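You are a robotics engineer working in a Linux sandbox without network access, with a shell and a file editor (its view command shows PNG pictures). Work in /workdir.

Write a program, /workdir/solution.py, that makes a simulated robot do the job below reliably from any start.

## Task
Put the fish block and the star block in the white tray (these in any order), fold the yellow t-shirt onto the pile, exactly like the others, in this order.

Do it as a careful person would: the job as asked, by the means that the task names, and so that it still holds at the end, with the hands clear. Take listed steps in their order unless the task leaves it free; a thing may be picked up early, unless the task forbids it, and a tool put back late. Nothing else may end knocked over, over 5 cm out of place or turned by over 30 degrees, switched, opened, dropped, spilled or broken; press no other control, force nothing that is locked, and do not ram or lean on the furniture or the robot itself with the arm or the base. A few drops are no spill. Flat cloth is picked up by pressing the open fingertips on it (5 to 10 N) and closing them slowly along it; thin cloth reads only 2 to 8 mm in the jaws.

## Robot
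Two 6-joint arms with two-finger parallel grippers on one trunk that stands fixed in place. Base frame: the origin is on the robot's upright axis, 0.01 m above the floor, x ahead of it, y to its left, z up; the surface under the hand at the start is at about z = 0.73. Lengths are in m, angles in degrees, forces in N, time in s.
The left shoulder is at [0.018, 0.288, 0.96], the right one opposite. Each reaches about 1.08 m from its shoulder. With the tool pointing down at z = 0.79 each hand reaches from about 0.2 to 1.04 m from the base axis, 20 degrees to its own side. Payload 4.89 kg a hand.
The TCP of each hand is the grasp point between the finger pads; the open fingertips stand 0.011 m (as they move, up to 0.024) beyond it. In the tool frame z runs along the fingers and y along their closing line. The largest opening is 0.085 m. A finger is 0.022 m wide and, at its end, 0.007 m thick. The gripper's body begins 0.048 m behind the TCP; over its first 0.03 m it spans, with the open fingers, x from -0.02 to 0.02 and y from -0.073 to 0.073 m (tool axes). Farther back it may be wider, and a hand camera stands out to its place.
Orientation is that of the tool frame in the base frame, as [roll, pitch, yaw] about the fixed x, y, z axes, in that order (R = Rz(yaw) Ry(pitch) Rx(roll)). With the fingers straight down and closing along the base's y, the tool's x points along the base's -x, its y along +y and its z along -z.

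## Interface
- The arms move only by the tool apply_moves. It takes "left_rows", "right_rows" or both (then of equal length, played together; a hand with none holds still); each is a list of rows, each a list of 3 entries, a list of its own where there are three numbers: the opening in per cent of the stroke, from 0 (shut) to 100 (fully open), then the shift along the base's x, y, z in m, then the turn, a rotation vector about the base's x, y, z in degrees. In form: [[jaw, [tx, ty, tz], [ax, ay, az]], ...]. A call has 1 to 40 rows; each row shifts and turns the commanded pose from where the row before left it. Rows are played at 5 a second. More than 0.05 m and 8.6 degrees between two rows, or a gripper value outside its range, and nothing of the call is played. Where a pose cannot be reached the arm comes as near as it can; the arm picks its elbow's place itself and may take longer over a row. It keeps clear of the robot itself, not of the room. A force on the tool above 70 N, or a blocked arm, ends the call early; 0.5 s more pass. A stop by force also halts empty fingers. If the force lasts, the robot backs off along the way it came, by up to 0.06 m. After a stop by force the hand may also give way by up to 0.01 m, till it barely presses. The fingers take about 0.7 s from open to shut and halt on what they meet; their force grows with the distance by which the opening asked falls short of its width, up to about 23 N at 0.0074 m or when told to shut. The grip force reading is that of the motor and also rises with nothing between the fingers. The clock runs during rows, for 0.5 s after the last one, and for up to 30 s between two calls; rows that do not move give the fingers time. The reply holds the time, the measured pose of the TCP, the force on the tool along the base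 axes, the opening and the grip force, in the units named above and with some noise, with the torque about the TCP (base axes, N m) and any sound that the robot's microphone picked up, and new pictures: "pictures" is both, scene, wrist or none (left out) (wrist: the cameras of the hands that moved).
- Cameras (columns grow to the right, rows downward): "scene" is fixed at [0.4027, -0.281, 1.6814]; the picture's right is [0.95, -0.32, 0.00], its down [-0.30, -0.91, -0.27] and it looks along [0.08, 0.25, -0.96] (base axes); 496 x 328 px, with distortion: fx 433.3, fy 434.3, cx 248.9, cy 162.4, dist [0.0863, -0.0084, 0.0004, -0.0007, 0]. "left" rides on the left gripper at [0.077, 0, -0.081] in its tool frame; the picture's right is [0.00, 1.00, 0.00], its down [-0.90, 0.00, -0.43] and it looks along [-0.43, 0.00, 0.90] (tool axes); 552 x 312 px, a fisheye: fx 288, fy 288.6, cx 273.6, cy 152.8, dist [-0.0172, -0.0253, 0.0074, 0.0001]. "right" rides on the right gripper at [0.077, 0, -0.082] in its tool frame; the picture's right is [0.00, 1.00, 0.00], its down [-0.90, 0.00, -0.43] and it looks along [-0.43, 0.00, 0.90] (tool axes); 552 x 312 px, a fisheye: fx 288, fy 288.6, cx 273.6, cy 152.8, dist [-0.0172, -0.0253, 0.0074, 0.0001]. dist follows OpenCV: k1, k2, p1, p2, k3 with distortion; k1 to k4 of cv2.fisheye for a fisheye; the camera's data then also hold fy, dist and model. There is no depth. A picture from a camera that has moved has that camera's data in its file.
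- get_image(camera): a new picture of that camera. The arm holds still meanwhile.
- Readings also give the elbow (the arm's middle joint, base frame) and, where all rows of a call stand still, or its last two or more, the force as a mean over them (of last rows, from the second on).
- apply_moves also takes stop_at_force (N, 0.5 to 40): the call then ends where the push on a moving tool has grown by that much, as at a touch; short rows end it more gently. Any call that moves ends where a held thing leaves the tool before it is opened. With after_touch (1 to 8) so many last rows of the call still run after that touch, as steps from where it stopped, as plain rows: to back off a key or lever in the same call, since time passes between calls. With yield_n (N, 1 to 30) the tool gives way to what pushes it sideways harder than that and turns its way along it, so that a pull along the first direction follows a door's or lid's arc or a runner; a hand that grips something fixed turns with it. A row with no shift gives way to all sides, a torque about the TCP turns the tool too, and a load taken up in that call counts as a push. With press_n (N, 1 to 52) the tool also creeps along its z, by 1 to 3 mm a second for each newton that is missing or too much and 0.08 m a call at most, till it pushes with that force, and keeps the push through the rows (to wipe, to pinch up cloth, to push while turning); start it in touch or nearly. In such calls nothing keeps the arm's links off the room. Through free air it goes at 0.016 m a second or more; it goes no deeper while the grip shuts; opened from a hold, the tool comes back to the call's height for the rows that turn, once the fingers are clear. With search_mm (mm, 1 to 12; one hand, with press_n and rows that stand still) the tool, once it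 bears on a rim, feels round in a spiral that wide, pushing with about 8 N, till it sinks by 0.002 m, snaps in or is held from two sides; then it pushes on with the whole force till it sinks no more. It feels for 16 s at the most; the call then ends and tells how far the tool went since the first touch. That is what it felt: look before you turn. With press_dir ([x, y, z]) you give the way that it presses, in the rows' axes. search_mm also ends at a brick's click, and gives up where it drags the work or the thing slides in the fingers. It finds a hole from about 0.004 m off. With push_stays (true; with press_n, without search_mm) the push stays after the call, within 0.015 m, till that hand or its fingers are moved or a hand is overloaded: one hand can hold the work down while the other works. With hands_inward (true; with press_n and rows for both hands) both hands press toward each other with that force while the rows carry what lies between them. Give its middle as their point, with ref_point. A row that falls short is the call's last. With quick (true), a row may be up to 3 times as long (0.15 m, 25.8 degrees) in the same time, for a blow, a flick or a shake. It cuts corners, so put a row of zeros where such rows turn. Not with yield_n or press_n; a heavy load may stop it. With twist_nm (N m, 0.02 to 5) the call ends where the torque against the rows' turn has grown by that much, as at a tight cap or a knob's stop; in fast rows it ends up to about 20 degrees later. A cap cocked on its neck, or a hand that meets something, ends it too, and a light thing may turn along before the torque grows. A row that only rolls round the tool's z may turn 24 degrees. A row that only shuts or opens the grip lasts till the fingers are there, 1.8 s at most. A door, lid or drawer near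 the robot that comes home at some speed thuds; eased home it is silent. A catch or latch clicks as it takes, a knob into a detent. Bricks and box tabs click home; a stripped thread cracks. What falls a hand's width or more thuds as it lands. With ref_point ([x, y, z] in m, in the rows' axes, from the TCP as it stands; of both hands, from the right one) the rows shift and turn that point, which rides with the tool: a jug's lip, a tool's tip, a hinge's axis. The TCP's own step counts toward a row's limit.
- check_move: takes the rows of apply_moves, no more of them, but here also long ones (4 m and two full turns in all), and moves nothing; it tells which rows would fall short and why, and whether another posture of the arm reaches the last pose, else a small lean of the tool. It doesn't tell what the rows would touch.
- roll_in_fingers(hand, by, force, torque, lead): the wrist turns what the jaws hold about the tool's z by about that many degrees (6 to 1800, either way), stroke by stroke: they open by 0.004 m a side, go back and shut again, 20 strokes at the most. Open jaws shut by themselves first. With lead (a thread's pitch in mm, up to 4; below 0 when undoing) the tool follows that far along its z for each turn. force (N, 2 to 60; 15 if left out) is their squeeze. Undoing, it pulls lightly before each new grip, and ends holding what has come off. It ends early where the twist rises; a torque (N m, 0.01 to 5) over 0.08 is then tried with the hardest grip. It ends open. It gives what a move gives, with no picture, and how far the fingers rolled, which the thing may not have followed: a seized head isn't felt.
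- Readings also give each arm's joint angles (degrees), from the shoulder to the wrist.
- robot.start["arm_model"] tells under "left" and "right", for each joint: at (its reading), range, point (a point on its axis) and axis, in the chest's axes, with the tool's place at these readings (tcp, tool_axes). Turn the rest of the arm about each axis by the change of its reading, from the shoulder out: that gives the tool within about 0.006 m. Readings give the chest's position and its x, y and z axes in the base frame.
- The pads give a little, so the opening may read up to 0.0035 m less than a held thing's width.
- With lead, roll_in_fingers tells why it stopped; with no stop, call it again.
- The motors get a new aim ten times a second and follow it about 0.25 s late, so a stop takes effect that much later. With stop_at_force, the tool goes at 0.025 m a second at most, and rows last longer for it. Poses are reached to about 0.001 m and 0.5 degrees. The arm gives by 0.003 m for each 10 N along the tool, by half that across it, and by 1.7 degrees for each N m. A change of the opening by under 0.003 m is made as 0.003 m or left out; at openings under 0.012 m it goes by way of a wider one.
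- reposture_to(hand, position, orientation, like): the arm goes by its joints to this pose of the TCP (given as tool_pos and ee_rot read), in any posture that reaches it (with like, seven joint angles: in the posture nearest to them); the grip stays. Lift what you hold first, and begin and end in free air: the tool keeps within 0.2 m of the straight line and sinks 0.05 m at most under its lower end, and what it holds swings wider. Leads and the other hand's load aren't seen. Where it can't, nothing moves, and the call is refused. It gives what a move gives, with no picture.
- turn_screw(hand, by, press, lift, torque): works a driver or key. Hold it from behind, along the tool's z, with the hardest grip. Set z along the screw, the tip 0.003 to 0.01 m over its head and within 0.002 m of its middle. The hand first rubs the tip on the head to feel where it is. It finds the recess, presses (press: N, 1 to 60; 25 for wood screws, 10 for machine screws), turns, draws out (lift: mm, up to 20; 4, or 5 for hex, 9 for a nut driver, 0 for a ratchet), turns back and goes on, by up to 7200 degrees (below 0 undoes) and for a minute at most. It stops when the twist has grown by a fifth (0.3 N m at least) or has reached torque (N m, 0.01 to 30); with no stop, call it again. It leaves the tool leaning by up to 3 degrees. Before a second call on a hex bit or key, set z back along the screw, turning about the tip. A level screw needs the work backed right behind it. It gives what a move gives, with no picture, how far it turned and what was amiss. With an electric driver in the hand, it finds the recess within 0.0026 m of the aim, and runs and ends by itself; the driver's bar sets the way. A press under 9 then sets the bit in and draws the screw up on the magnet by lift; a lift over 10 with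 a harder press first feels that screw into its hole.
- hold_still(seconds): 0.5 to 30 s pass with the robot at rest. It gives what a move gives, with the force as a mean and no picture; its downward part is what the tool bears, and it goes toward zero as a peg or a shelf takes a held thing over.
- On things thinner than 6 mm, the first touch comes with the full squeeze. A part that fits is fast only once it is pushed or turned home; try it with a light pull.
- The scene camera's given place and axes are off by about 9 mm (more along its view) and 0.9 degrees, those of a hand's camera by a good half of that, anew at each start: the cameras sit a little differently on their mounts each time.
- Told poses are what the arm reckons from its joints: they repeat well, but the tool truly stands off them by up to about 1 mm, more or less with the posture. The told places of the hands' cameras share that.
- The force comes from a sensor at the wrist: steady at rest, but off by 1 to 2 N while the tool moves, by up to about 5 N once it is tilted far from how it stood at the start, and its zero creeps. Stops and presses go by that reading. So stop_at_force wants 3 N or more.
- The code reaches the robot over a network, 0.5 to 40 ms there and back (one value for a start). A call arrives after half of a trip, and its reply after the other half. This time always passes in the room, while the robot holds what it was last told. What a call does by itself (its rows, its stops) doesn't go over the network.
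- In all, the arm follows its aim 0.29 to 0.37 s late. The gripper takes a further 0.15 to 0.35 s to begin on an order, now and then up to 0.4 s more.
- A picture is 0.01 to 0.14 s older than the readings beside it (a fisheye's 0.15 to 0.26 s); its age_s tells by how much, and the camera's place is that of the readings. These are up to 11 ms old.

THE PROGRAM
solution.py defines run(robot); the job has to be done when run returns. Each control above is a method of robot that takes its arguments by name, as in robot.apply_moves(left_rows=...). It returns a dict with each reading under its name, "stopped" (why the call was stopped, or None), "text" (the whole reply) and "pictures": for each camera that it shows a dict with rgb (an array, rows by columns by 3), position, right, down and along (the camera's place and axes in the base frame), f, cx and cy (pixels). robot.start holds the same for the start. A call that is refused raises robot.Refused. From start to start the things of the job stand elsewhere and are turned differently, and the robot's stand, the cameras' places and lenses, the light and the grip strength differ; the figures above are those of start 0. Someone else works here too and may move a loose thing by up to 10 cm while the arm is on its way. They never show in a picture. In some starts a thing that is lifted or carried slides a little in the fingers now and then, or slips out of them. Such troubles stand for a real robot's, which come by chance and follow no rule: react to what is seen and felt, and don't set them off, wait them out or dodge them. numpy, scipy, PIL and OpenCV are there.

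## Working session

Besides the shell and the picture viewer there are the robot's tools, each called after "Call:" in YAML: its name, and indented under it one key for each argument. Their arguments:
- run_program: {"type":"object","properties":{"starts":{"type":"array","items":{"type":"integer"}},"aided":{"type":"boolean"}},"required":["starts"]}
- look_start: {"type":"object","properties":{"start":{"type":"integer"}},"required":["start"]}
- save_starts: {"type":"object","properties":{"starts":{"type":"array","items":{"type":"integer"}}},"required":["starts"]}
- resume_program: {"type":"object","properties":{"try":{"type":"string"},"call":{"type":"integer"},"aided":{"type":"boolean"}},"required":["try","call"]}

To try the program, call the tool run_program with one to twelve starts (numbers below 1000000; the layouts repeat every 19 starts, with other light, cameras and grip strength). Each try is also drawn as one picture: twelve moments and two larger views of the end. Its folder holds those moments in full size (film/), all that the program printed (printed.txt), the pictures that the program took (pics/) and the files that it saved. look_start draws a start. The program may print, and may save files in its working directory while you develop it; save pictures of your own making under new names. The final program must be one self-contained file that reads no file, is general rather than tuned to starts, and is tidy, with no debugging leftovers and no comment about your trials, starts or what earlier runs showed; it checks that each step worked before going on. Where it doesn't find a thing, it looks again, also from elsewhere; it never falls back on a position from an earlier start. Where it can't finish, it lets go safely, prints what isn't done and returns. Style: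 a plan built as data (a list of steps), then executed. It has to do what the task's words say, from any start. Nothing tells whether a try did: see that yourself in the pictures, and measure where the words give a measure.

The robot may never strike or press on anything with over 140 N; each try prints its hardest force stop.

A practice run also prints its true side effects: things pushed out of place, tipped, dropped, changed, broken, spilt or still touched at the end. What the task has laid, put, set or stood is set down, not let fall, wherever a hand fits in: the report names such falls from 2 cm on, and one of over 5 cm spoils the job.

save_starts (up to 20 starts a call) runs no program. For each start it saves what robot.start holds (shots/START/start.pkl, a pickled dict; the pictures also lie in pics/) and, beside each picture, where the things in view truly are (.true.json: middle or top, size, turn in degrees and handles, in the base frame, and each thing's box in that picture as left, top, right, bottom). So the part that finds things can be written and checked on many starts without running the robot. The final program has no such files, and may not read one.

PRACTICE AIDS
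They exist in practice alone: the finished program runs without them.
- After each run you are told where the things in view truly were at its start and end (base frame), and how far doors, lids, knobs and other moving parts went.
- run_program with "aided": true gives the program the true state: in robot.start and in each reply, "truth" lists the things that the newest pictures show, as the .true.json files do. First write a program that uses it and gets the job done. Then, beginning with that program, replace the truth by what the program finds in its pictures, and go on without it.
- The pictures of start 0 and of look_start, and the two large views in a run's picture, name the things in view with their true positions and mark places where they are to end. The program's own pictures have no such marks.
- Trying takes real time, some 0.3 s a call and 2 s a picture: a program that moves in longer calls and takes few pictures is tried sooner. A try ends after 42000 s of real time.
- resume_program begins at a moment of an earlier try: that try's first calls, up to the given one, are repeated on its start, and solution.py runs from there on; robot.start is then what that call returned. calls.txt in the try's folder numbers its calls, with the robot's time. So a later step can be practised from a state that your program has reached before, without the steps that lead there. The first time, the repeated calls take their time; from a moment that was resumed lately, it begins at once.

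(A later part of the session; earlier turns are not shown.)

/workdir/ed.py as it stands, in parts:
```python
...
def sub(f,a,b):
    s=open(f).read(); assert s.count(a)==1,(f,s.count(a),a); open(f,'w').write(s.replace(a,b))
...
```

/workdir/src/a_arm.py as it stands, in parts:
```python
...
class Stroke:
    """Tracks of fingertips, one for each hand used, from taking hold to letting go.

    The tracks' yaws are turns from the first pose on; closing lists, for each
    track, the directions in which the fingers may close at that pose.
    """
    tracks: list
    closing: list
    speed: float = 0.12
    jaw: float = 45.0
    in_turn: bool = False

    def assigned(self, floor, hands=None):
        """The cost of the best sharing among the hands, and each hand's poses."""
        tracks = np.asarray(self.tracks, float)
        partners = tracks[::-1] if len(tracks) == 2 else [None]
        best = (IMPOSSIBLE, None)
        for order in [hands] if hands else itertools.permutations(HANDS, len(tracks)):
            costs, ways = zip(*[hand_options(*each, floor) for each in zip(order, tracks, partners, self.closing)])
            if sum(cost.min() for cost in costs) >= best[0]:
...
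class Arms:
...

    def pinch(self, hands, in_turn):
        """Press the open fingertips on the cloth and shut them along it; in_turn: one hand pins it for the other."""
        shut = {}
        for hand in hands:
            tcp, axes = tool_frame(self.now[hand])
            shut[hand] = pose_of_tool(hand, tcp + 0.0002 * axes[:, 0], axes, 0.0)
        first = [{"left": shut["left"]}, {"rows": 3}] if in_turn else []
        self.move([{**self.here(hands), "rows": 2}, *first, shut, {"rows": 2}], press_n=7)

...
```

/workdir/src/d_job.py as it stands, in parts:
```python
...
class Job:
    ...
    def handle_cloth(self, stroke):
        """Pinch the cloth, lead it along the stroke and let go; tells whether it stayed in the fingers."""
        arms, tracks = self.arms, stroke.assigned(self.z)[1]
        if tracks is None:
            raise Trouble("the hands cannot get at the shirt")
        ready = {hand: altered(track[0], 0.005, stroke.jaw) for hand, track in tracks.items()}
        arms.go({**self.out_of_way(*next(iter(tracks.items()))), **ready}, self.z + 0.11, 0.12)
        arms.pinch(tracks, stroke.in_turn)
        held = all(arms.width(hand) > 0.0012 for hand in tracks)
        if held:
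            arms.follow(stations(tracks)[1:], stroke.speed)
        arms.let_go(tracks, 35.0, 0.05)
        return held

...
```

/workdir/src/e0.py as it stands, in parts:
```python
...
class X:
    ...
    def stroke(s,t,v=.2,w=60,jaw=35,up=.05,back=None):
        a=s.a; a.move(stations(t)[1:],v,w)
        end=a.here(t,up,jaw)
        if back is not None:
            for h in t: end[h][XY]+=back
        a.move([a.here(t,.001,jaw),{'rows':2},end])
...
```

View /workdir/view/z.png

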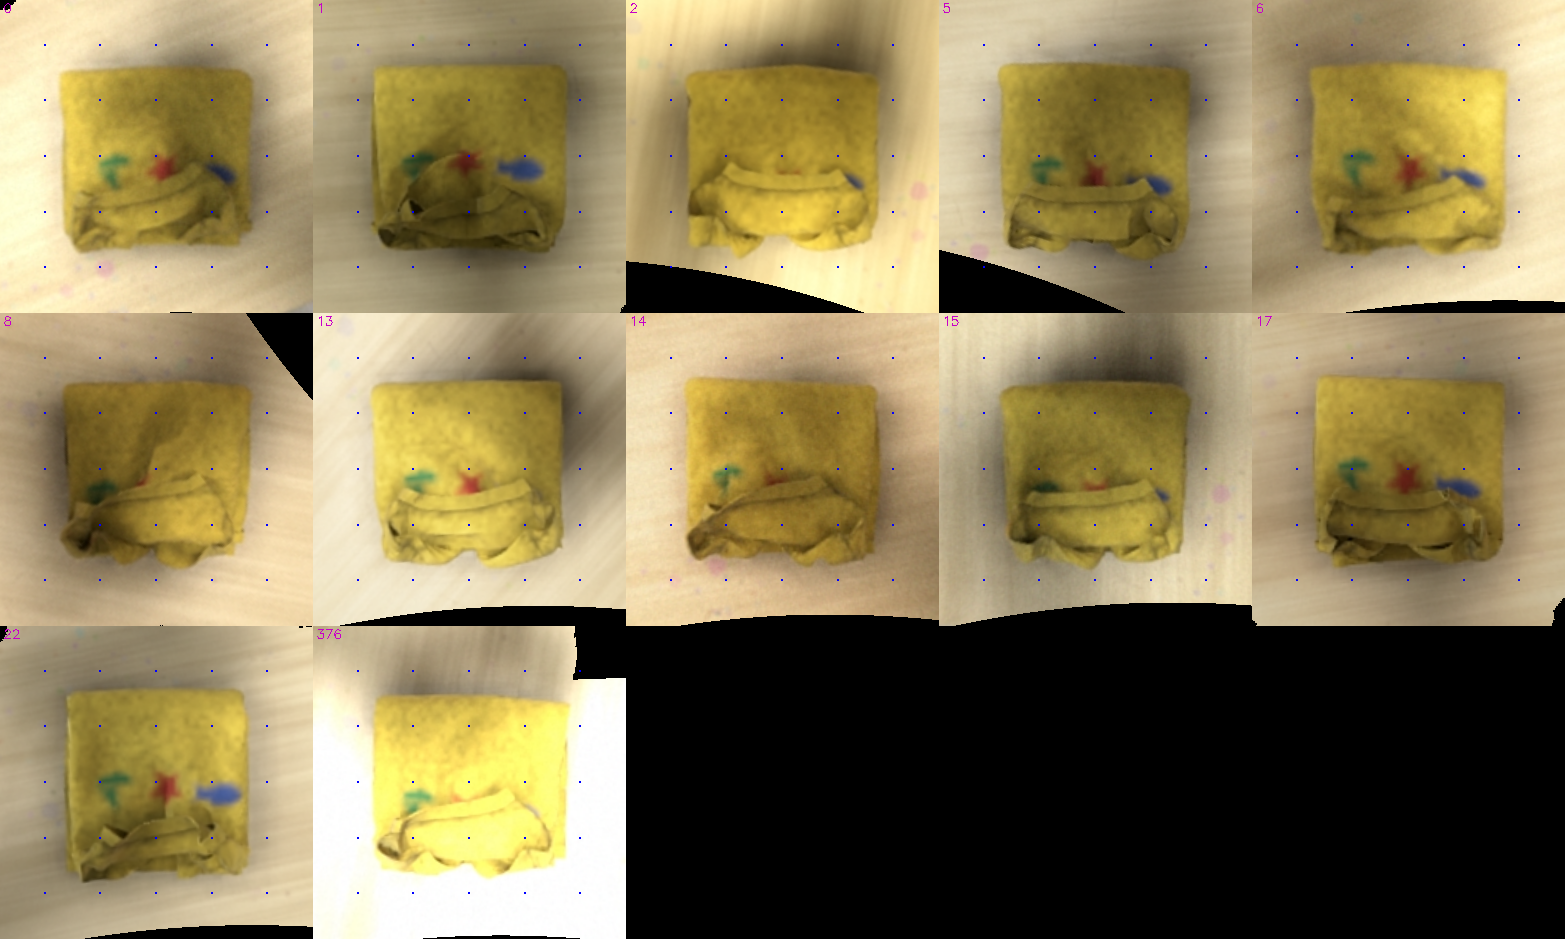

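```bash
cd /workdir && cat ed.py && cat src/b_see.py
```

```text
A,B,C,D=['/workdir/src/%s.py'%x for x in('a_arm','b_see','c_plan','d_job')]
def sub(f,a,b):
    s=open(f).read(); assert s.count(a)==1,(f,s.count(a),a); open(f,'w').write(s.replace(a,b))
def span(f,a,b,new):
    s=open(f).read(); i=s.index(a); j=s.index(b,i+1); open(f,'w').write(s[:i]+new+s[j:])


# ---------------------------------------------------------------- pictures

def tints(picture):
    """For each pixel its colours, and the logarithms of its red and its blue over its green."""
    rgb = cv2.GaussianBlur(picture["rgb"].astype(np.float32), (0, 0), 0.7) + 4
    return rgb, np.log(rgb[..., ::2] / rgb[..., 1:2])


def colour_cast(pictures):
    """A camera's tint on grey, from pictures that show much grey floor and much wood."""
    values = np.concatenate([tint[(rgb.max(-1) < 252) & (rgb[..., 1] > 70)] for rgb, tint in map(tints, pictures)])
    ticks = np.arange(-0.6, 0.6, 0.01)
    counts = ndimage.gaussian_filter(np.histogram2d(*values.T, [ticks, ticks])[0], 2.0)
    both = counts * np.roll(counts, (-5, 20), (0, 1))
    return ticks[list(np.unravel_index(both.argmax(), both.shape))] - [0.02, -0.01]


class View:
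    """A hand camera's picture; mount is the camera's shift and turn off its told place."""

    def __init__(self, picture, mount, cast):
        self.picture = picture
        self.set_mount(mount)
        rgb, tint = tints(picture)
        self.brightness = rgb[..., 1]
        self.red, self.blue = np.moveaxis(tint - cast * np.clip((258 - rgb.min(-1)) / 20, 0, 1)[..., None], -1, 0)
        self.warmth = self.red - self.blue
        rows, columns = np.indices(self.red.shape)
        aside, below = abs(columns - picture["cx"]) / picture["f"], (rows - picture["cy"]) / picture["f"]
        grey = ndimage.binary_opening((abs(self.warmth) < 0.18) | (rgb.max(-1) < 64), iterations=2)
        zone = (below > np.maximum(0.07, 0.9 * (aside - 0.42))) & (aside > 0.24)
        joined = ndimage.binary_propagation(rows == rows.max(), mask=zone & ndimage.binary_dilation(grey, iterations=2))
        self.fingers = zone & ndimage.binary_dilation(joined, iterations=5)

    def set_mount(self, mount):
        axes = np.column_stack([self.picture[key] for key in ("right", "down", "along")])
        self.place = self.picture["position"] + axes @ mount[:3]
        self.axes = axes @ Rotation.from_rotvec(mount[3:], degrees=True).as_matrix()

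    def project(self, points):
        ray = (points - self.place) @ self.axes
        angle = np.minimum(np.arctan2(length(ray[..., XY]), ray[..., Z]), 1.3)
        radius = angle * np.polyval(np.r_[self.picture["dist"][3::-1], 1.0], angle ** 2)
        return (unit(ray[..., XY]) * radius[..., None] * [self.picture["f"], self.picture["fy"]]
                + [self.picture["cx"], self.picture["cy"]])

    def colour(self, name):
        """For each pixel, from 0 to 1, how surely it has this colour."""
        red, blue = self.red, self.blue
        margins = {"yellow": (-0.5 - blue, red + 0.16, 0.42 - red),
                   "red": (red - 0.42, blue + 0.3),
                   "blue": (blue - 0.18, blue - red - 0.32),
                   "green": (-0.24 - red, 0.04 - blue)}[name]
        return np.clip(0.5 + 5 * np.min(margins, 0), 0, 1) * (self.brightness > 18)

    def plain_warmth(self):
        """The warmth of what has no strong colour: wood is warm, trays and floor are not."""
        strong = sum(self.colour(name) for name in ("yellow", "red", "blue", "green")) > 0.02
        return np.where(ndimage.binary_dilation(strong, iterations=2), np.nan, self.warmth)

    def wood(self):
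        warm = (self.warmth > 0.12) & (self.warmth < 0.6)
        if not warm.any():
            return warm
        bright = np.percentile(self.brightness[warm], 70)
        usual = np.median(self.warmth[warm & (self.brightness >= bright)])
        return (abs(self.warmth - usual - 0.04) < 0.15) & (self.brightness > 0.62 * bright) | (self.brightness > 254)

    def sample(self, field, points, z):
        """The field's values where these points are seen; not a number where they are hidden."""
        pixels = self.project(np.dstack([points, np.full(points.shape[:2], z)])).astype(np.float32)
        return cv2.remap(np.where(self.fingers, np.nan, field).astype(np.float32), pixels, None,
                         cv2.INTER_LINEAR, borderMode=cv2.BORDER_CONSTANT, borderValue=np.nan)


class Patch:
    """A square grid of places round a frame's origin."""

    def __init__(self, frame, half, step):
        ticks = step * np.arange(-round(half / step), round(half / step) + 1)
        self.step = step
        self.local = np.stack(np.meshgrid(ticks, ticks, indexing="ij"), -1)
        self.points = frame.at(self.local)

    def seen(self, views, field, z):
        """The mean over the views of field(view) at height z."""
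        values = np.array([view.sample(field(view), self.points, z) for view in views])
        count = np.isfinite(values).sum(0)
        return np.where(count > 0, np.nansum(values, 0) / np.maximum(count, 1), np.nan)

    def coloured(self, views, name, z):
        return self.seen(views, lambda view: view.colour(name), z) > 0.5

    def blobs(self, mask, least_area):
        """The mask's pieces of at least this area, holes filled, the largest first."""
        labels, _ = ndimage.label(ndimage.binary_opening(ndimage.binary_fill_holes(mask), np.ones((3, 3))))
        areas = np.bincount(labels.ravel())[1:] * self.step ** 2
        return [labels == k + 1 for k in np.argsort(-areas) if areas[k] >= least_area]


def enclosing_box(points):
    """The frame and the size of the smallest rectangle round the points."""
    centre, size, angle = cv2.minAreaRect((1000 * points).astype(np.float32))
    return Frame(np.array(centre) / 1000, angle), np.array(size) / 1000


def hull(points):
    """Points along the convex outline of these."""
    corners = cv2.approxPolyDP(cv2.convexHull(points.astype(np.float32)), 0.003, True)[:, 0].astype(float)
    return np.linspace(corners, np.roll(corners, 1, 0), 3, endpoint=False).reshape(-1, 2)


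class Table:
    """The table's top: its height, and the rectangle at whose edges bright wood ends."""

    def __init__(self, views, z):
        self.z = z
        self.patch = Patch(Frame(np.array([0.7, 0.0]), 0.0), 1.25, 0.005)
        places, falls, backing = [], [], 0
        for view in views:
            shade = view.sample(np.log(view.brightness) + 2 * np.clip(view.warmth, 0, 0.25), self.patch.points, z)
            wood = ndimage.binary_opening(view.sample(view.wood(), self.patch.points, z) > 0.5, iterations=3)
            fall = -np.nan_to_num(np.stack(np.gradient(shade), -1))
            edge = (length(fall) > 0.04) & ndimage.binary_dilation(wood, iterations=4)
            places.append(self.patch.points[edge])
            falls.append(fall[edge])
            backing += np.where(wood, 1, -2) * np.isfinite(shade)
        places, falls, top = np.concatenate(places), np.concatenate(falls), self.patch.points[backing >= 2][::20]
        if len(top) < 100:
            raise Trouble("the table is not to be seen")
        ticks = np.arange(-2.5, 2.5, 0.004)
        votes = []
        for angle in range(360):
            offsets = places @ heading(angle)
            fits = (abs(wrap(bearing(falls) - angle)) < 12) & (offsets > np.percentile(top @ heading(angle), 75))
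            votes.append(np.histogram(offsets[fits], ticks, weights=np.minimum(length(falls[fits]), 0.15))[0])
        votes = ndimage.gaussian_filter1d(votes, 2.5, axis=1)
        sides = votes.max(1).reshape(4, 90).sum(0).argmax() + np.arange(0, 360, 90)
        self.normals, self.offsets = -heading(sides), -ticks[votes[sides].argmax(1)]

    def margin(self, points):
        """How far inside the outline the points lie."""
        return (points @ self.normals.T - self.offsets).min(-1)


# ---------------------------------------------------------------- blocks and trays

BLOCK_SIDE, BLOCK_HEIGHT = 0.046, 0.028
BLOCK_COLOURS = {"fish": "blue", "star": "red", "boat": "green"}
WHITE_TRAY, STOCK_TRAY, RIM_HEIGHT = np.array([0.168, 0.148]), np.array([0.25, 0.21]), 0.011
PILE, PILE_HEIGHT = np.array([0.199, 0.18]), 0.044


def find_block(views, table, name, near=None):
    """The block's frame, or None; near narrows the search to a finer one round a place."""
    patch = table.patch if near is None else Patch(Frame(near, 0.0), 0.2, 0.001)
    for view in sorted(views, key=lambda view: view.axes[Z, Z]):
        sureness = view.colour(BLOCK_COLOURS[name])
        solid = ndimage.binary_erosion(ndimage.binary_fill_holes(ndimage.binary_closing(sureness > 0.3, iterations=4)))
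        top, foot = [view.sample(np.maximum(sureness, solid), patch.points, table.z + up) > 0.5
                     for up in (BLOCK_HEIGHT + 0.001, 0.005)]
        for blob in patch.blobs(top & foot, 0.0008):
            frame, size = enclosing_box(patch.points[blob])
            around = frame.origin + 0.036 * heading(np.arange(0.0, 360.0, 15.0))[None]
            cloth = view.sample(view.colour("yellow"), around, table.z + BLOCK_HEIGHT)
            if (size.min() > 0.02 and size.max() < 0.065 and table.margin(frame.origin) > 0.01
                    and np.mean(cloth < 0.5) > 0.7):
                return frame
    return None


def find_emblem(view, name, guess):
    """The pixel at the middle of the white picture on a block near a guessed point, or None."""
    sureness = view.colour(BLOCK_COLOURS[name])
    labels, count = ndimage.label(sureness > 0.5)
    expected, side = view.project(guess), view.picture["f"] * BLOCK_SIDE / length(guess - view.place)
    for k in np.flatnonzero(np.bincount(labels.ravel())[1:] > 0.35 * side ** 2) + 1:
        face = ndimage.binary_fill_holes(ndimage.binary_closing(labels == k))
        emblem = ndimage.binary_erosion(face) & (labels != k)
        if emblem.sum() > 0.1 * side ** 2 and not view.fingers[emblem].any():
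            pixel = np.array(ndimage.center_of_mass(emblem))[::-1]
            if length(pixel - expected) < side:
                return pixel
    return None


def calibrate(views, blocks, z):
    """The cameras' mounts for which all views of the blocks agree, and the worst miss in pixels.

    views: by hand; blocks: rough places by name.
    """
    names = list(blocks)
    sightings = [(side, view, k, find_emblem(view, name, np.r_[blocks[name], z + BLOCK_HEIGHT]))
                 for side, hand in enumerate(HANDS) for view in views[hand] for k, name in enumerate(names)]
    sightings = [each for each in sightings if each[-1] is not None]
    guess = np.r_[np.zeros(12), np.ravel([blocks[name] for name in names])]
    doubt = np.r_[np.tile([0.004] * 3 + [0.4] * 3, 2), np.full(len(guess) - 12, 0.05)]

    def misses(x):
        for side, view, k, pixel in sightings:
            view.set_mount(x[6 * side:6 * side + 6])
            yield view.project(np.r_[x[12 + 2 * k:14 + 2 * k], z + BLOCK_HEIGHT]) - pixel

    x = optimize.least_squares(lambda x: np.r_[np.ravel(list(misses(x))) / 0.25, (x - guess) / doubt],
                               guess, x_scale=doubt, loss="soft_l1", f_scale=2.0).x
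    enough = all(sum(each[0] == side for each in sightings) >= 5 for side in (0, 1))
    worst = length(np.array(list(misses(x)))).max() if enough else np.inf
    return dict(zip(HANDS, x[:12].reshape(2, 6))), worst


def best_rectangle(field, guess, size, spread, band):
    """The rectangle's frame with the greatest fall of field(patch) from inside its edges to outside."""
    def search(frame, turns, spread, step):
        patch = Patch(frame, length(size) / 2 + band + spread, step)
        values = field(patch).astype(np.float32)
        middle = len(values) // 2
        layers = np.dstack([np.nan_to_num(values), np.isfinite(values)]).astype(np.float32)
        best = (-np.inf, frame)
        for turn in turns:
            turned = cv2.warpAffine(layers, cv2.getRotationMatrix2D((middle, middle), -turn, 1), values.shape)
            small, exact, large = [
                cv2.boxFilter(turned, -1, tuple(2 * round((side / 2 + grow) / step - 0.5) + 1 for side in size[::-1]),
                              normalize=False) for grow in (-band, 0.0, band)]
            inner, outer = exact - small, large - exact
            score = inner[..., 0] - outer[..., 0]
            score[length(patch.local) > spread] = -np.inf
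            at = np.unravel_index(score.argmax(), score.shape)
            if score[at] > best[0]:
                turned_frame = Frame(frame.origin, frame.angle + turn)
                best = (score[at], Frame(turned_frame.at(patch.local[at]), turned_frame.angle))
        return best[0] * step ** 2 / (4 * size.sum() * band), best[1]

    rough = search(Frame(guess, 0.0), np.arange(-90.0, 90.0, 3.0), spread, 0.003)[1]
    return search(rough, np.arange(-3.5, 3.6, 0.5), 0.008, 0.001)


def find_tray(views, table, guess, size, spread):
    """The frame of a grey or white tray on the wood, its long side first; or None."""
    def greyness(patch):
        warmth = np.maximum(*[patch.seen(views, View.plain_warmth, table.z + up) for up in (0.0, RIM_HEIGHT)])
        warmth[table.margin(patch.points) < 0] = np.nan
        if np.isnan(warmth).all():
            return warmth
        return np.clip(1.8 - 3.6 * warmth / max(np.nanpercentile(warmth, 70), 0.05), -1, 1)

    score, frame = best_rectangle(greyness, guess, size, spread, 0.009)
    return frame if score > 0.35 else None


# ---------------------------------------------------------------- the shirts

SHIRT_LENGTH, SHIRT_WIDTH, SLEEVE, CLOTH_STEP = 0.375, 0.288, 0.095, 0.0015
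HEAP_RADII = 0.001 * np.array([101, 86, 77, 70, 68, 70, 73, 85, 106, 107, 103, 103, 99, 81, 80, 81, 76, 73,
                               85, 100, 102, 97, 91, 78, 71, 76, 86, 84, 98, 106, 99, 90, 76, 87, 96, 104])
HEAP_CUFFS = np.array([[0.0115, 0.098], [0.0335, -0.092]])


def find_yellow_things(views, table):
    """Rough places of the pile, which shows its print, and of the loose shirt."""
    patch, z = table.patch, table.z + PILE_HEIGHT
    blobs = patch.blobs(np.any([patch.coloured([view], "yellow", z) for view in views], 0), 0.015)
    blobs = [blob for blob in blobs if table.margin(patch.points[blob].mean(0)) > 0][:2]
    if len(blobs) < 2:
        return None
    redness = np.nan_to_num([patch.seen([view], lambda view: view.red, z) for view in views]).max(0)
    blobs.sort(key=lambda blob: -np.sort(redness[ndimage.binary_erosion(blob, iterations=4)])[-8:].mean())
    return [patch.points[blob].mean(0) for blob in blobs]


def find_cloth(views, guess, z, half=0.33):
    """Points that fill the outline of the yellow cloth nearest to a place, or None."""
    patch = Patch(Frame(guess, 0.0), half, CLOTH_STEP)
    pieces = [patch.points[blob] for blob in patch.blobs(patch.coloured(views, "yellow", z), 0.012)]
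    return min(pieces, key=lambda points: length(points.mean(0) - guess), default=None)


def find_pile(views, table, guess):
    """The frames of the stock tray and of its top shirt, both directed to the collar; or None."""
    tray = find_tray(views, table, guess, STOCK_TRAY, 0.07)
    cloth = find_cloth(views, guess, table.z + PILE_HEIGHT - 0.01, 0.2)
    to_collar = print_direction(views, guess, table.z + PILE_HEIGHT)
    if tray is None or cloth is None or to_collar is None:
        return None
    tray = Frame(tray.origin, to_collar + wrap(tray.angle - to_collar, 180.0))
    return tray, Frame(tray.at(np.percentile(tray.local(cloth), [0.3, 99.7], 0).mean(0)), tray.angle)


def print_direction(views, middle, z):
    """The direction of a folded shirt's collar: its print runs from a blue fish to a green boat."""
    patch = Patch(Frame(middle, 0.0), 0.16, 0.002)
    shirts = patch.blobs(patch.coloured(views, "yellow", z), 0.015)
    if not shirts:
        return None
    inside = ndimage.binary_erosion(ndimage.binary_closing(shirts[0], iterations=8), iterations=3)
    red, blue = patch.seen(views, lambda view: view.red, z), patch.seen(views, lambda view: view.blue, z)
    fish, boat = inside & (blue > 0.05) & (red < -0.05), inside & (red < -0.15) & (blue < -0.25)
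    if min(fish.sum(), boat.sum()) < 8:
        return None
    return bearing(np.median(patch.points[boat], 0) - np.median(patch.points[fish], 0)) + 90


def find_cuffs(points, directions=None):
    """Where to take a crumpled shirt by its sleeves.

    In an unfamiliar heap: at its tips in the given directions from its middle, else at the two farthest apart.
    """
    out, spokes = points - points.mean(0), np.arange(0, 360, 10)
    radii = CLOTH_STEP * np.sqrt(np.bincount(np.round(bearing(out) / 10).astype(int) % 36, minlength=36) * 36 / np.pi)
    misfits = [abs(np.interp(spokes - turn, spokes, HEAP_RADII, period=360) - radii).mean() for turn in range(360)]
    if min(misfits) < 0.0045:
        return Frame(points.mean(0), np.argmin(misfits)).at(HEAP_CUFFS)
    if directions is None:
        spans = points @ heading(spokes).T
        widest = spans[:, np.ptp(spans, axis=0).argmax()]
        tips = points[[widest.argmax(), widest.argmin()]]
    else:
        tips = points[(length(out) * (abs(wrap(bearing(out) - directions[:, None])) < 13)).argmax(-1)]
    return np.array([points[length(points - tip) < 0.02].mean(0) for tip in tips])


class Cloth:
    """The outline of cloth that lies flat, in a frame at the middle of its near end."""

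    def __init__(self, points, angle, guides=(0.5, 0.5)):
        """guides: how much the left and the right edge count in squaring the frame with the cloth."""
        self.points = points
        self.area = len(points) * CLOTH_STEP ** 2
        self.set_frame(Frame(points.mean(0), angle))
        for _ in range(3):
            along = np.linspace(0.03, self.length - 0.03, 15)
            edges = np.array([[self.edge(each, side) for side in (1, -1)] for each in along])
            slope = stats.theilslopes(edges @ guides, along)[0]
            middle = np.median(edges.mean(-1) - slope * along)
            self.set_frame(Frame(self.frame.at([0.0, middle]), self.frame.angle + np.degrees(np.arctan(slope))))

    def set_frame(self, frame):
        first, last = np.percentile(frame.local(self.points)[:, 0], [0.1, 99.5])
        self.frame, self.length = Frame(frame.at([first, 0.0]), frame.angle), last - first
        self.local = self.frame.local(self.points)

    def extreme(self, axis, where, side):
        off = abs(self.local[:, 1 - axis] - where)
        return side * (side * self.local[off < off.min() + 0.003, axis]).max()

    def edge(self, along, side):
        """How far across the left (side 1) or the right edge (side -1) lies."""
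        return self.extreme(1, along, side)

    def end(self, across, side):
        """How far along the far (side 1) or the near end (side -1) lies."""
        return self.extreme(0, across, side)

    def width(self, along):
        return self.edge(along, 1) - self.edge(along, -1)

    def body_edge(self, side):
        return np.median([self.edge(along, side) for along in (0.2, 0.25, 0.3)])

    def far_corner(self, side):
        return self.local[(self.local @ [1.3, side]).argmax()]

    def shows_hem(self):
        along, across = self.far_corner(1) - self.far_corner(-1)
        return abs(along) < 0.07 and abs(across - SHIRT_WIDTH) < 0.06 and self.area > 0.6 * SHIRT_LENGTH * SHIRT_WIDTH

    def is_flat(self):
        return self.length > 0.94 * SHIRT_LENGTH and self.area > 0.96 * SHIRT_LENGTH * SHIRT_WIDTH

    def shows_sleeves(self):
        return all(side * (self.edge(SLEEVE, side) - self.body_edge(side)) > 0.02 for side in (1, -1))
```

```bash
cd /workdir
python - <<'E'
from ed import *
sub(A,"    jaw: float = 45.0\n    in_turn: bool = False\n","    jaw: float = 45.0\n")
sub(A,'''    def pinch(self, hands, in_turn):
        """Press the open fingertips on the cloth and shut them along it; in_turn: one hand pins it for the other."""''','''    def pinch(self, hands):
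        """Press the open fingertips on the cloth and shut them along it."""''')
sub(A,'''        first = [{"left": shut["left"]}, {"rows": 3}] if in_turn else []\n''','')
sub(A,'''"rows": 2}, *first, shut,''','''"rows": 2}, shut,''')
sub(D,"arms.pinch(tracks, stroke.in_turn)","arms.pinch(tracks)")
E
cat > final.sh <<'E'
#!/bin/bash
cd /workdir; cat src/a_arm.py src/b_see.py src/c_plan.py src/d_job.py > solution.py
E
chmod +x final.sh; ./final.sh; awk 'length>120{print FILENAME": "FNR": "length}' solution.py; python -m pyflakes solution.py 2>&1 | head; python - <<'E'
import re,ast
s=open('/workdir/solution.py').read()
t=ast.parse(s)
names=set()
for n in ast.walk(t):
    if isinstance(n,(ast.FunctionDef,ast.ClassDef)): names.add(n.name)
    if isinstance(n,ast.Name) and isinstance(n.ctx,ast.Store): names.add(n.id)
    if isinstance(n,ast.Attribute) and isinstance(n.ctx,ast.Store): names.add(n.attr)
    if isinstance(n,ast.arg): names.add(n.arg)
used=set()
for n in ast.walk(t):
    if isinstance(n,ast.Name) and isinstance(n.ctx,ast.Load): used.add(n.id)
    if isinstance(n,ast.Attribute) and isinstance(n.ctx,ast.Load): used.add(n.attr)
print(names-used)
E
cat runs/0[23]*/log.txt | grep ODD | sed -E 's/[0-9.]+/N/g' | cut -c1-200 | sort | uniq -c | sort -rn | head -30
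```

```text
solution.py: 1344: 123
python3.13: No module named pyflakes
{'run', 'force', '__init__', '_'}
     78 ODD ["stopped in row N (left hand): the force on the tool changed by as much as was asked; the commanded pose now lies on the row's line, as far along as the tool got"]
     55 ODD ["stopped in row N (right hand): the force on the tool changed by as much as was asked; the commanded pose now lies on the row's line, as far along as the tool got"]
     13 ODD ['right hand out of reach, approached as far as the arm can: row N (row N: the arm would meet the other arm; short by N m and N degrees)']
      5 ODD ['stopped in row N (right hand): the held thing left the tool; the commanded pose is now the measured one']
      5 ODD ['left hand out of reach, approached as far as the arm can: row N (row N: the arm would meet the other arm; short by N m and N degrees)']
      1 ODD ['stopped in row N (left hand): the held thing left the tool; the commanded pose is now the measured one']
      1 ODD ['stopped in row N (left hand): the force on the tool passed its limit at N N (the readings are from after the stop); the commanded pose is now the measured one']
```

```bash
cd /workdir && sed -n 1344p solution.py; grep -l "meet the other arm" runs/0[23]*/log.txt; grep -B3 "held thing left" runs/0[23]*/log.txt | cut -c1-170 | grep -v ODD | head -30; grep -l "passed its limit" runs/0[23]*/log.txt
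```

```text
        self.slide(self.stock, self.see_stock_tray, dock, np.r_[hull(self.cloth.points), self.white.outline()], (0.012, 4))
runs/024_start5/log.txt
runs/025_start5/log.txt
runs/026_start22/log.txt
runs/026_start5/log.txt
runs/032_start376/log.txt
runs/033_start5/log.txt
runs/025_start10/log.txt-#105 t=210.2 real 58 press_n l [ 0.818 -0.032  0.76 ] F [0.2, -0.7, 7.4] w 0.0056 r [ 0.761 -0.125  0.759] F [-1.3, -0.7, 8.0] w 0.0016
runs/025_start10/log.txt-INFO pinch l w 0.0056 tilt 8 r w 0.0016 tilt 16
runs/025_start10/log.txt-#106 t=212.5 real 52 l [0.706 0.101 0.942] F [-0.1, -0.9, -1.0] w 0.0056 r [ 0.522 -0.085  0.944] F [0.4, 0.6, 0.0] w 0.0
--
runs/026_start12/log.txt-#40 t=48.9 real 1 stop_at_force r [0.598 0.066 0.77 ] F [0.0, 0.1, -0.3] w 0.0667
runs/026_start12/log.txt-#41 t=50.5 real 1 r [0.598 0.066 0.775] F [0.0, 0.7, -0.7] w 0.046
runs/026_start12/log.txt-#42 t=52.1 real 2 r [ 0.657 -0.001  0.81 ] F [-0.4, 0.2, -1.2] w 0.0336
--
runs/026_start6/log.txt-#52 t=70.9 real 1 stop_at_force l [ 0.495 -0.208  0.763] F [-0.1, 0.3, -0.1] w 0.0661
runs/026_start6/log.txt-#53 t=72.7 real 1 l [ 0.495 -0.207  0.768] F [0.1, 0.0, -0.1] w 0.0459
runs/026_start6/log.txt-#54 t=74.5 real 2 l [ 0.521 -0.315  0.803] F [-0.2, 0.9, -0.1] w 0.0339
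--
runs/032_start6/log.txt-#81 t=139.6 real 86 press_n l [ 0.649 -0.405  0.769] F [-2.3, 0.8, 7.6] w 0.0028 r [ 0.507 -0.595  0.771] F [0.2, 1.1, 7.1] w 0.0036
runs/032_start6/log.txt-INFO pinch l w 0.0028 tilt 32 r w 0.0036 tilt 15
runs/032_start6/log.txt-#82 t=144.4 real 57 l [ 0.769 -0.349  1.078] F [-0.9, 1.0, -1.7] w 0.0028 r [ 0.372 -0.254  1.087] F [0.4, 0.4, 0.9] w 0.0
--
runs/033_start17/log.txt-#40 t=50.6 real 1 stop_at_force r [0.678 0.145 0.76 ] F [-0.4, -0.2, 0.3] w 0.066
runs/033_start17/log.txt-#41 t=52.2 real 2 r [0.678 0.145 0.766] F [-0.1, -0.1, -0.2] w 0.046
runs/033_start17/log.txt-#42 t=53.7 real 2 r [0.727 0.081 0.801] F [-0.2, 0.0, 0.1] w 0.034
--
runs/033_start8/log.txt-#40 t=52.0 real 2 stop_at_force r [0.614 0.035 0.753] F [-0.2, -0.2, 0.2] w 0.0669
runs/033_start8/log.txt-#41 t=53.6 real 1 r [0.614 0.035 0.76 ] F [-0.2, -0.4, 0.9] w 0.046
runs/033_start8/log.txt-#42 t=55.5 real 2 r [ 0.66  -0.041  0.794] F [-0.2, 0.1, -0.3] w 0.0336
runs/025_start10/log.txt
```

```bash
cd /workdir && grep -B6 -A8 "meet the other arm" runs/033_start5/log.txt | cut -c1-220; sed -n '/STEP spread/,/STEP fold the first/p' runs/032_start6/log.txt | cut -c1-200
```

```text
#72 t=126.1 real 9 quick l [ 0.573 -0.136  0.762] F [0.0, 0.3, 0.0] w 0.038 r [ 0.398 -0.235  0.759] F [-0.2, 0.0, -0.4] w 0.0388
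#73 t=132.7 real 89 press_n l [ 0.571 -0.136  0.758] F [-0.4, 1.3, 7.1] w 0.0024 r [ 0.397 -0.235  0.757] F [-3.2, -2.0, 9.4] w 0.004
INFO pinch l w 0.0024 tilt 15 r w 0.004 tilt 9
#74 t=139.2 real 69 l [0.765 0.113 0.763] F [-0.7, -0.7, 0.6] w 0.0024 r [0.344 0.168 0.762] F [-0.3, -0.5, 0.3] w 0.004
#75 t=141.7 real 23 l [0.765 0.113 0.811] F [0.4, 0.1, -0.2] w 0.0304 r [0.344 0.168 0.811] F [-0.1, -0.3, -0.5] w 0.03
#76 t=142.7 real 1 quick l [0.765 0.113 0.871] F [0.1, 0.0, -0.4] w 0.0304 r [0.344 0.168 0.865] F [-0.6, 0.0, -0.2] w 0.03
ODD ['right hand out of reach, approached as far as the arm can: row 1 (row 1: the arm would meet the other arm; short by 0.006 m and 0.0 degrees)']
#77 t=144.3 real 1 quick l [0.765 0.113 0.872] F [0.3, 0.0, -0.4] w 0.0853 r [0.344 0.168 0.865] F [-0.3, -0.1, -0.5] w 0.03
ODD ['right hand out of reach, approached as far as the arm can: row 1 (row 1: the arm would meet the other arm; short by 0.009 m and 0.0 degrees)']
#78 t=145.3 real 1 quick l [0.765 0.113 0.872] F [0.5, -0.1, -0.5] w 0.0853 r [0.344 0.168 0.865] F [-0.5, -0.4, -0.3] w 0.03
ODD ['right hand out of reach, approached as far as the arm can: row 1 (row 1: the arm would meet the other arm; short by 0.009 m and 0.0 degrees)']
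#79 t=146.2 real 1 quick l [0.765 0.113 0.872] F [0.4, 0.2, -0.5] w 0.0853 r [0.344 0.168 0.865] F [-0.3, -0.2, -0.3] w 0.03
ODD ['right hand out of reach, approached as far as the arm can: row 1 (row 1: the arm would meet the other arm; short by 0.009 m and 0.0 degrees)']
#80 t=147.2 real 1 quick l [0.765 0.113 0.872] F [0.4, -0.1, -0.6] w 0.0853 r [0.344 0.168 0.865] F [-0.3, -0.2, -0.4] w 0.03
ODD ['right hand out of reach, approached as far as the arm can: row 1 (row 1: the arm would meet the other arm; short by 0.009 m and 0.0 degrees)']
#81 t=148.2 real 1 quick l [0.765 0.113 0.872] F [0.4, -0.2, -0.6] w 0.0853 r [0.344 0.168 0.865] F [-0.4, -0.4, -0.5] w 0.03
ODD ['right hand out of reach, approached as far as the arm can: row 1 (row 1: the arm would meet the other arm; short by 0.009 m and 0.0 degrees)']
#82 t=149.1 real 1 quick l [0.765 0.113 0.872] F [0.6, 0.0, -0.6] w 0.0853 r [0.344 0.168 0.865] F [-0.2, -0.2, -0.6] w 0.03
ODD ['right hand out of reach, approached as far as the arm can: row 1 (row 1: the arm would meet the other arm; short by 0.009 m and 0.0 degrees)']
#83 t=152.2 real 2 quick l [0.45  0.426 0.942] F [0.2, -0.1, -0.4] w 0.0853 r [0.567 0.008 1.114] F [0.2, -0.5, 1.7] w 0.0848
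#84 picture right
#85 t=154.1 real 1 quick l [0.45  0.436 0.941] F [-0.1, 0.3, -0.4] w 0.0853 r [0.607 0.016 1.135] F [-0.5, -0.4, 0.1] w 0.0848
#86 picture right
INFO flat L 0.274 A 0.085 [0.441 0.397 0.293 0.289 0.225 0.225] ang 1.5
STEP lay the shirt flat cpu 21
#87 t=157.3 real 6 quick l [ 0.666 -0.117  0.757] F [0.1, -0.2, 0.0] w 0.0384 r [ 0.416 -0.095  0.758] F [-0.2, -0.5, 0.9] w 0.0388
#88 t=159.9 real 34 press_n l [ 0.665 -0.118  0.758] F [-2.4, 0.3, 6.9] w 0.0032 r [ 0.418 -0.096  0.758] F [4.0, -1.2, 9.3] w 0.0032
STEP spread the shirt cpu 15
#70 t=114.5 real 2 quick l [0.45  0.4   0.959] F [-0.5, 0.8, -0.3] w 0.056 r [ 0.544 -0.506  1.062] F [0.1, 0.0, 0.4] w 0.0851
#71 picture right
#72 t=116.9 real 7 quick l [0.451 0.4   0.959] F [-0.3, 0.4, 0.3] w 0.056 r [ 0.623 -0.524  0.768] F [0.1, -0.2, 0.8] w 0.0384
#73 t=119.4 real 32 press_n r [ 0.623 -0.524  0.768] F [-1.7, 0.3, 7.6] w 0.0031
INFO pinch r w 0.0031 tilt 0
#74 t=121.7 real 24 r [ 0.649 -0.416  0.771] F [0.1, -1.0, 1.3] w 0.0031
#75 t=124.2 real 19 r [ 0.648 -0.416  0.82 ] F [0.0, -0.3, -0.2] w 0.0305
#76 t=126.4 real 2 quick l [0.45  0.4   0.959] F [0.3, 0.7, 0.0] w 0.056 r [ 0.583 -0.51   1.051] F [0.0, 0.9, -0.6] w 0.0851
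#77 picture right
#78 t=128.2 real 1 quick l [0.451 0.4   0.959] F [0.3, 0.5, 0.2] w 0.056 r [ 0.622 -0.498  1.073] F [-0.2, -0.4, 0.2] w 0.0851
#79 picture right
#80 t=133.0 real 23 quick l [ 0.648 -0.402  0.769] F [-0.1, 0.2, -1.3] w 0.0381 r [ 0.509 -0.595  0.77 ] F [0.7, 1.3, 12.0] w 0.0389
#81 t=139.6 real 86 press_n l [ 0.649 -0.405  0.769] F [-2.3, 0.8, 7.6] w 0.0028 r [ 0.507 -0.595  0.771] F [0.2, 1.1, 7.1] w 0.0036
INFO pinch l w 0.0028 tilt 32 r w 0.0036 tilt 15
#82 t=144.4 real 57 l [ 0.769 -0.349  1.078] F [-0.9, 1.0, -1.7] w 0.0028 r [ 0.372 -0.254  1.087] F [0.4, 0.4, 0.9] w 0.0
ODD ['stopped in row 21 (right hand): the held thing left the tool; the commanded pose is now the measured one']
#83 t=147.2 real 34 l [ 0.852 -0.092  0.777] F [-0.2, 0.5, 0.3] w 0.0025 r [0.444 0.017 0.775] F [0.1, -0.2, 0.4] w 0.0
#84 t=149.1 real 14 l [ 0.852 -0.092  0.827] F [-0.3, 0.4, 0.0] w 0.0297 r [0.445 0.016 0.824] F [0.2, 0.2, -0.2] w 0.03
#85 t=152.4 real 2 quick l [0.45  0.399 0.964] F [0.0, 0.3, -0.2] w 0.0297 r [ 0.644 -0.177  1.094] F [-0.1, 1.4, -0.5] w 0.0851
#86 picture right
#87 t=154.2 real 1 quick l [0.45  0.399 0.964] F [-0.2, 0.3, 0.0] w 0.0297 r [ 0.685 -0.181  1.116] F [-0.5, 0.1, 0.0] w 0.0851
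#88 picture right
INFO flat L 0.328 A 0.039 [0.045 0.085 0.097 0.173 0.127 0.051] ang 9.7
#89 t=157.8 real 8 quick l [ 0.859 -0.086  0.773] F [0.3, 0.2, -1.0] w 0.0384 r [ 0.822 -0.411  0.77 ] F [1.0, -0.1, 0.5] w 0.0381
#90 t=160.7 real 36 press_n l [ 0.859 -0.087  0.768] F [-1.0, 2.6, 6.2] w 0.0025 r [ 0.823 -0.41   0.769] F [1.6, 0.6, 8.0] w 0.0031
INFO pinch l w 0.0025 tilt 16 r w 0.0031 tilt 15
#91 t=168.3 real 78 l [ 0.849 -0.093  0.772] F [-12.5, 3.5, 1.5] w 0.0025 r [0.447 0.015 0.774] F [12.0, -3.9, 1.4] w 0.0028
#92 t=170.8 real 22 l [ 0.852 -0.093  0.822] F [-0.2, 0.2, 0.3] w 0.0297 r [0.443 0.016 0.82 ] F [0.1, 0.4, -0.1] w 0.0297
#93 t=174.0 real 3 quick l [0.453 0.4   0.965] F [0.1, 0.6, 0.0] w 0.0297 r [ 0.643 -0.178  1.091] F [0.3, 1.2, -0.4] w 0.0851
#94 picture right
#95 t=175.8 real 1 quick l [0.453 0.4   0.965] F [0.2, 0.5, 0.1] w 0.0297 r [ 0.684 -0.182  1.112] F [0.5, 0.8, 0.3] w 0.0851
#96 picture right
INFO flat L 0.307 A 0.067 [0.12  0.168 0.196 0.26  0.25  0.13 ] ang 41.0
STEP lay the shirt flat cpu 16
#97 t=179.1 real 5 quick l [ 0.492 -0.255  0.772] F [0.1, 0.5, 0.6] w 0.0381 r [ 0.708 -0.136  0.768] F [0.0, 0.5, 1.8] w 0.0384
#98 t=181.4 real 19 press_n l [ 0.493 -0.255  0.768] F [-1.7, 0.2, 6.3] w 0.0025 r [ 0.706 -0.136  0.768] F [-0.6, 0.6, 7.0] w 0.0028
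INFO pinch r w 0.0028 tilt 8 l w 0.0025 tilt 9
#99 t=187.9 real 58 l [ 0.444 -0.293  0.775] F [0.5, 0.3, -0.1] w 0.0025 r [ 0.701 -0.364  0.775] F [-0.2, 1.3, 0.1] w 0.0028
#100 t=189.8 real 11 l [ 0.444 -0.293  0.825] F [0.0, 0.8, 0.0] w 0.0297 r [ 0.701 -0.364  0.826] F [0.1, 0.1, -0.5] w 0.0297
#101 t=192.7 real 2 quick l [0.45  0.401 0.961] F [-0.2, 0.4, 0.1] w 0.0297 r [ 0.632 -0.15   1.091] F [-0.5, 0.5, -0.2] w 0.0851
#102 picture right
#103 t=194.5 real 1 quick l [0.45  0.4   0.961] F [0.1, 0.3, 0.1] w 0.0297 r [ 0.656 -0.117  1.113] F [0.3, 0.2, 0.1] w 0.0851
#104 picture right
INFO flat L 0.377 A 0.108 [0.18  0.275 0.345 0.281 0.29  0.28 ] ang 2.0
STEP fold the first side in cpu 16
```

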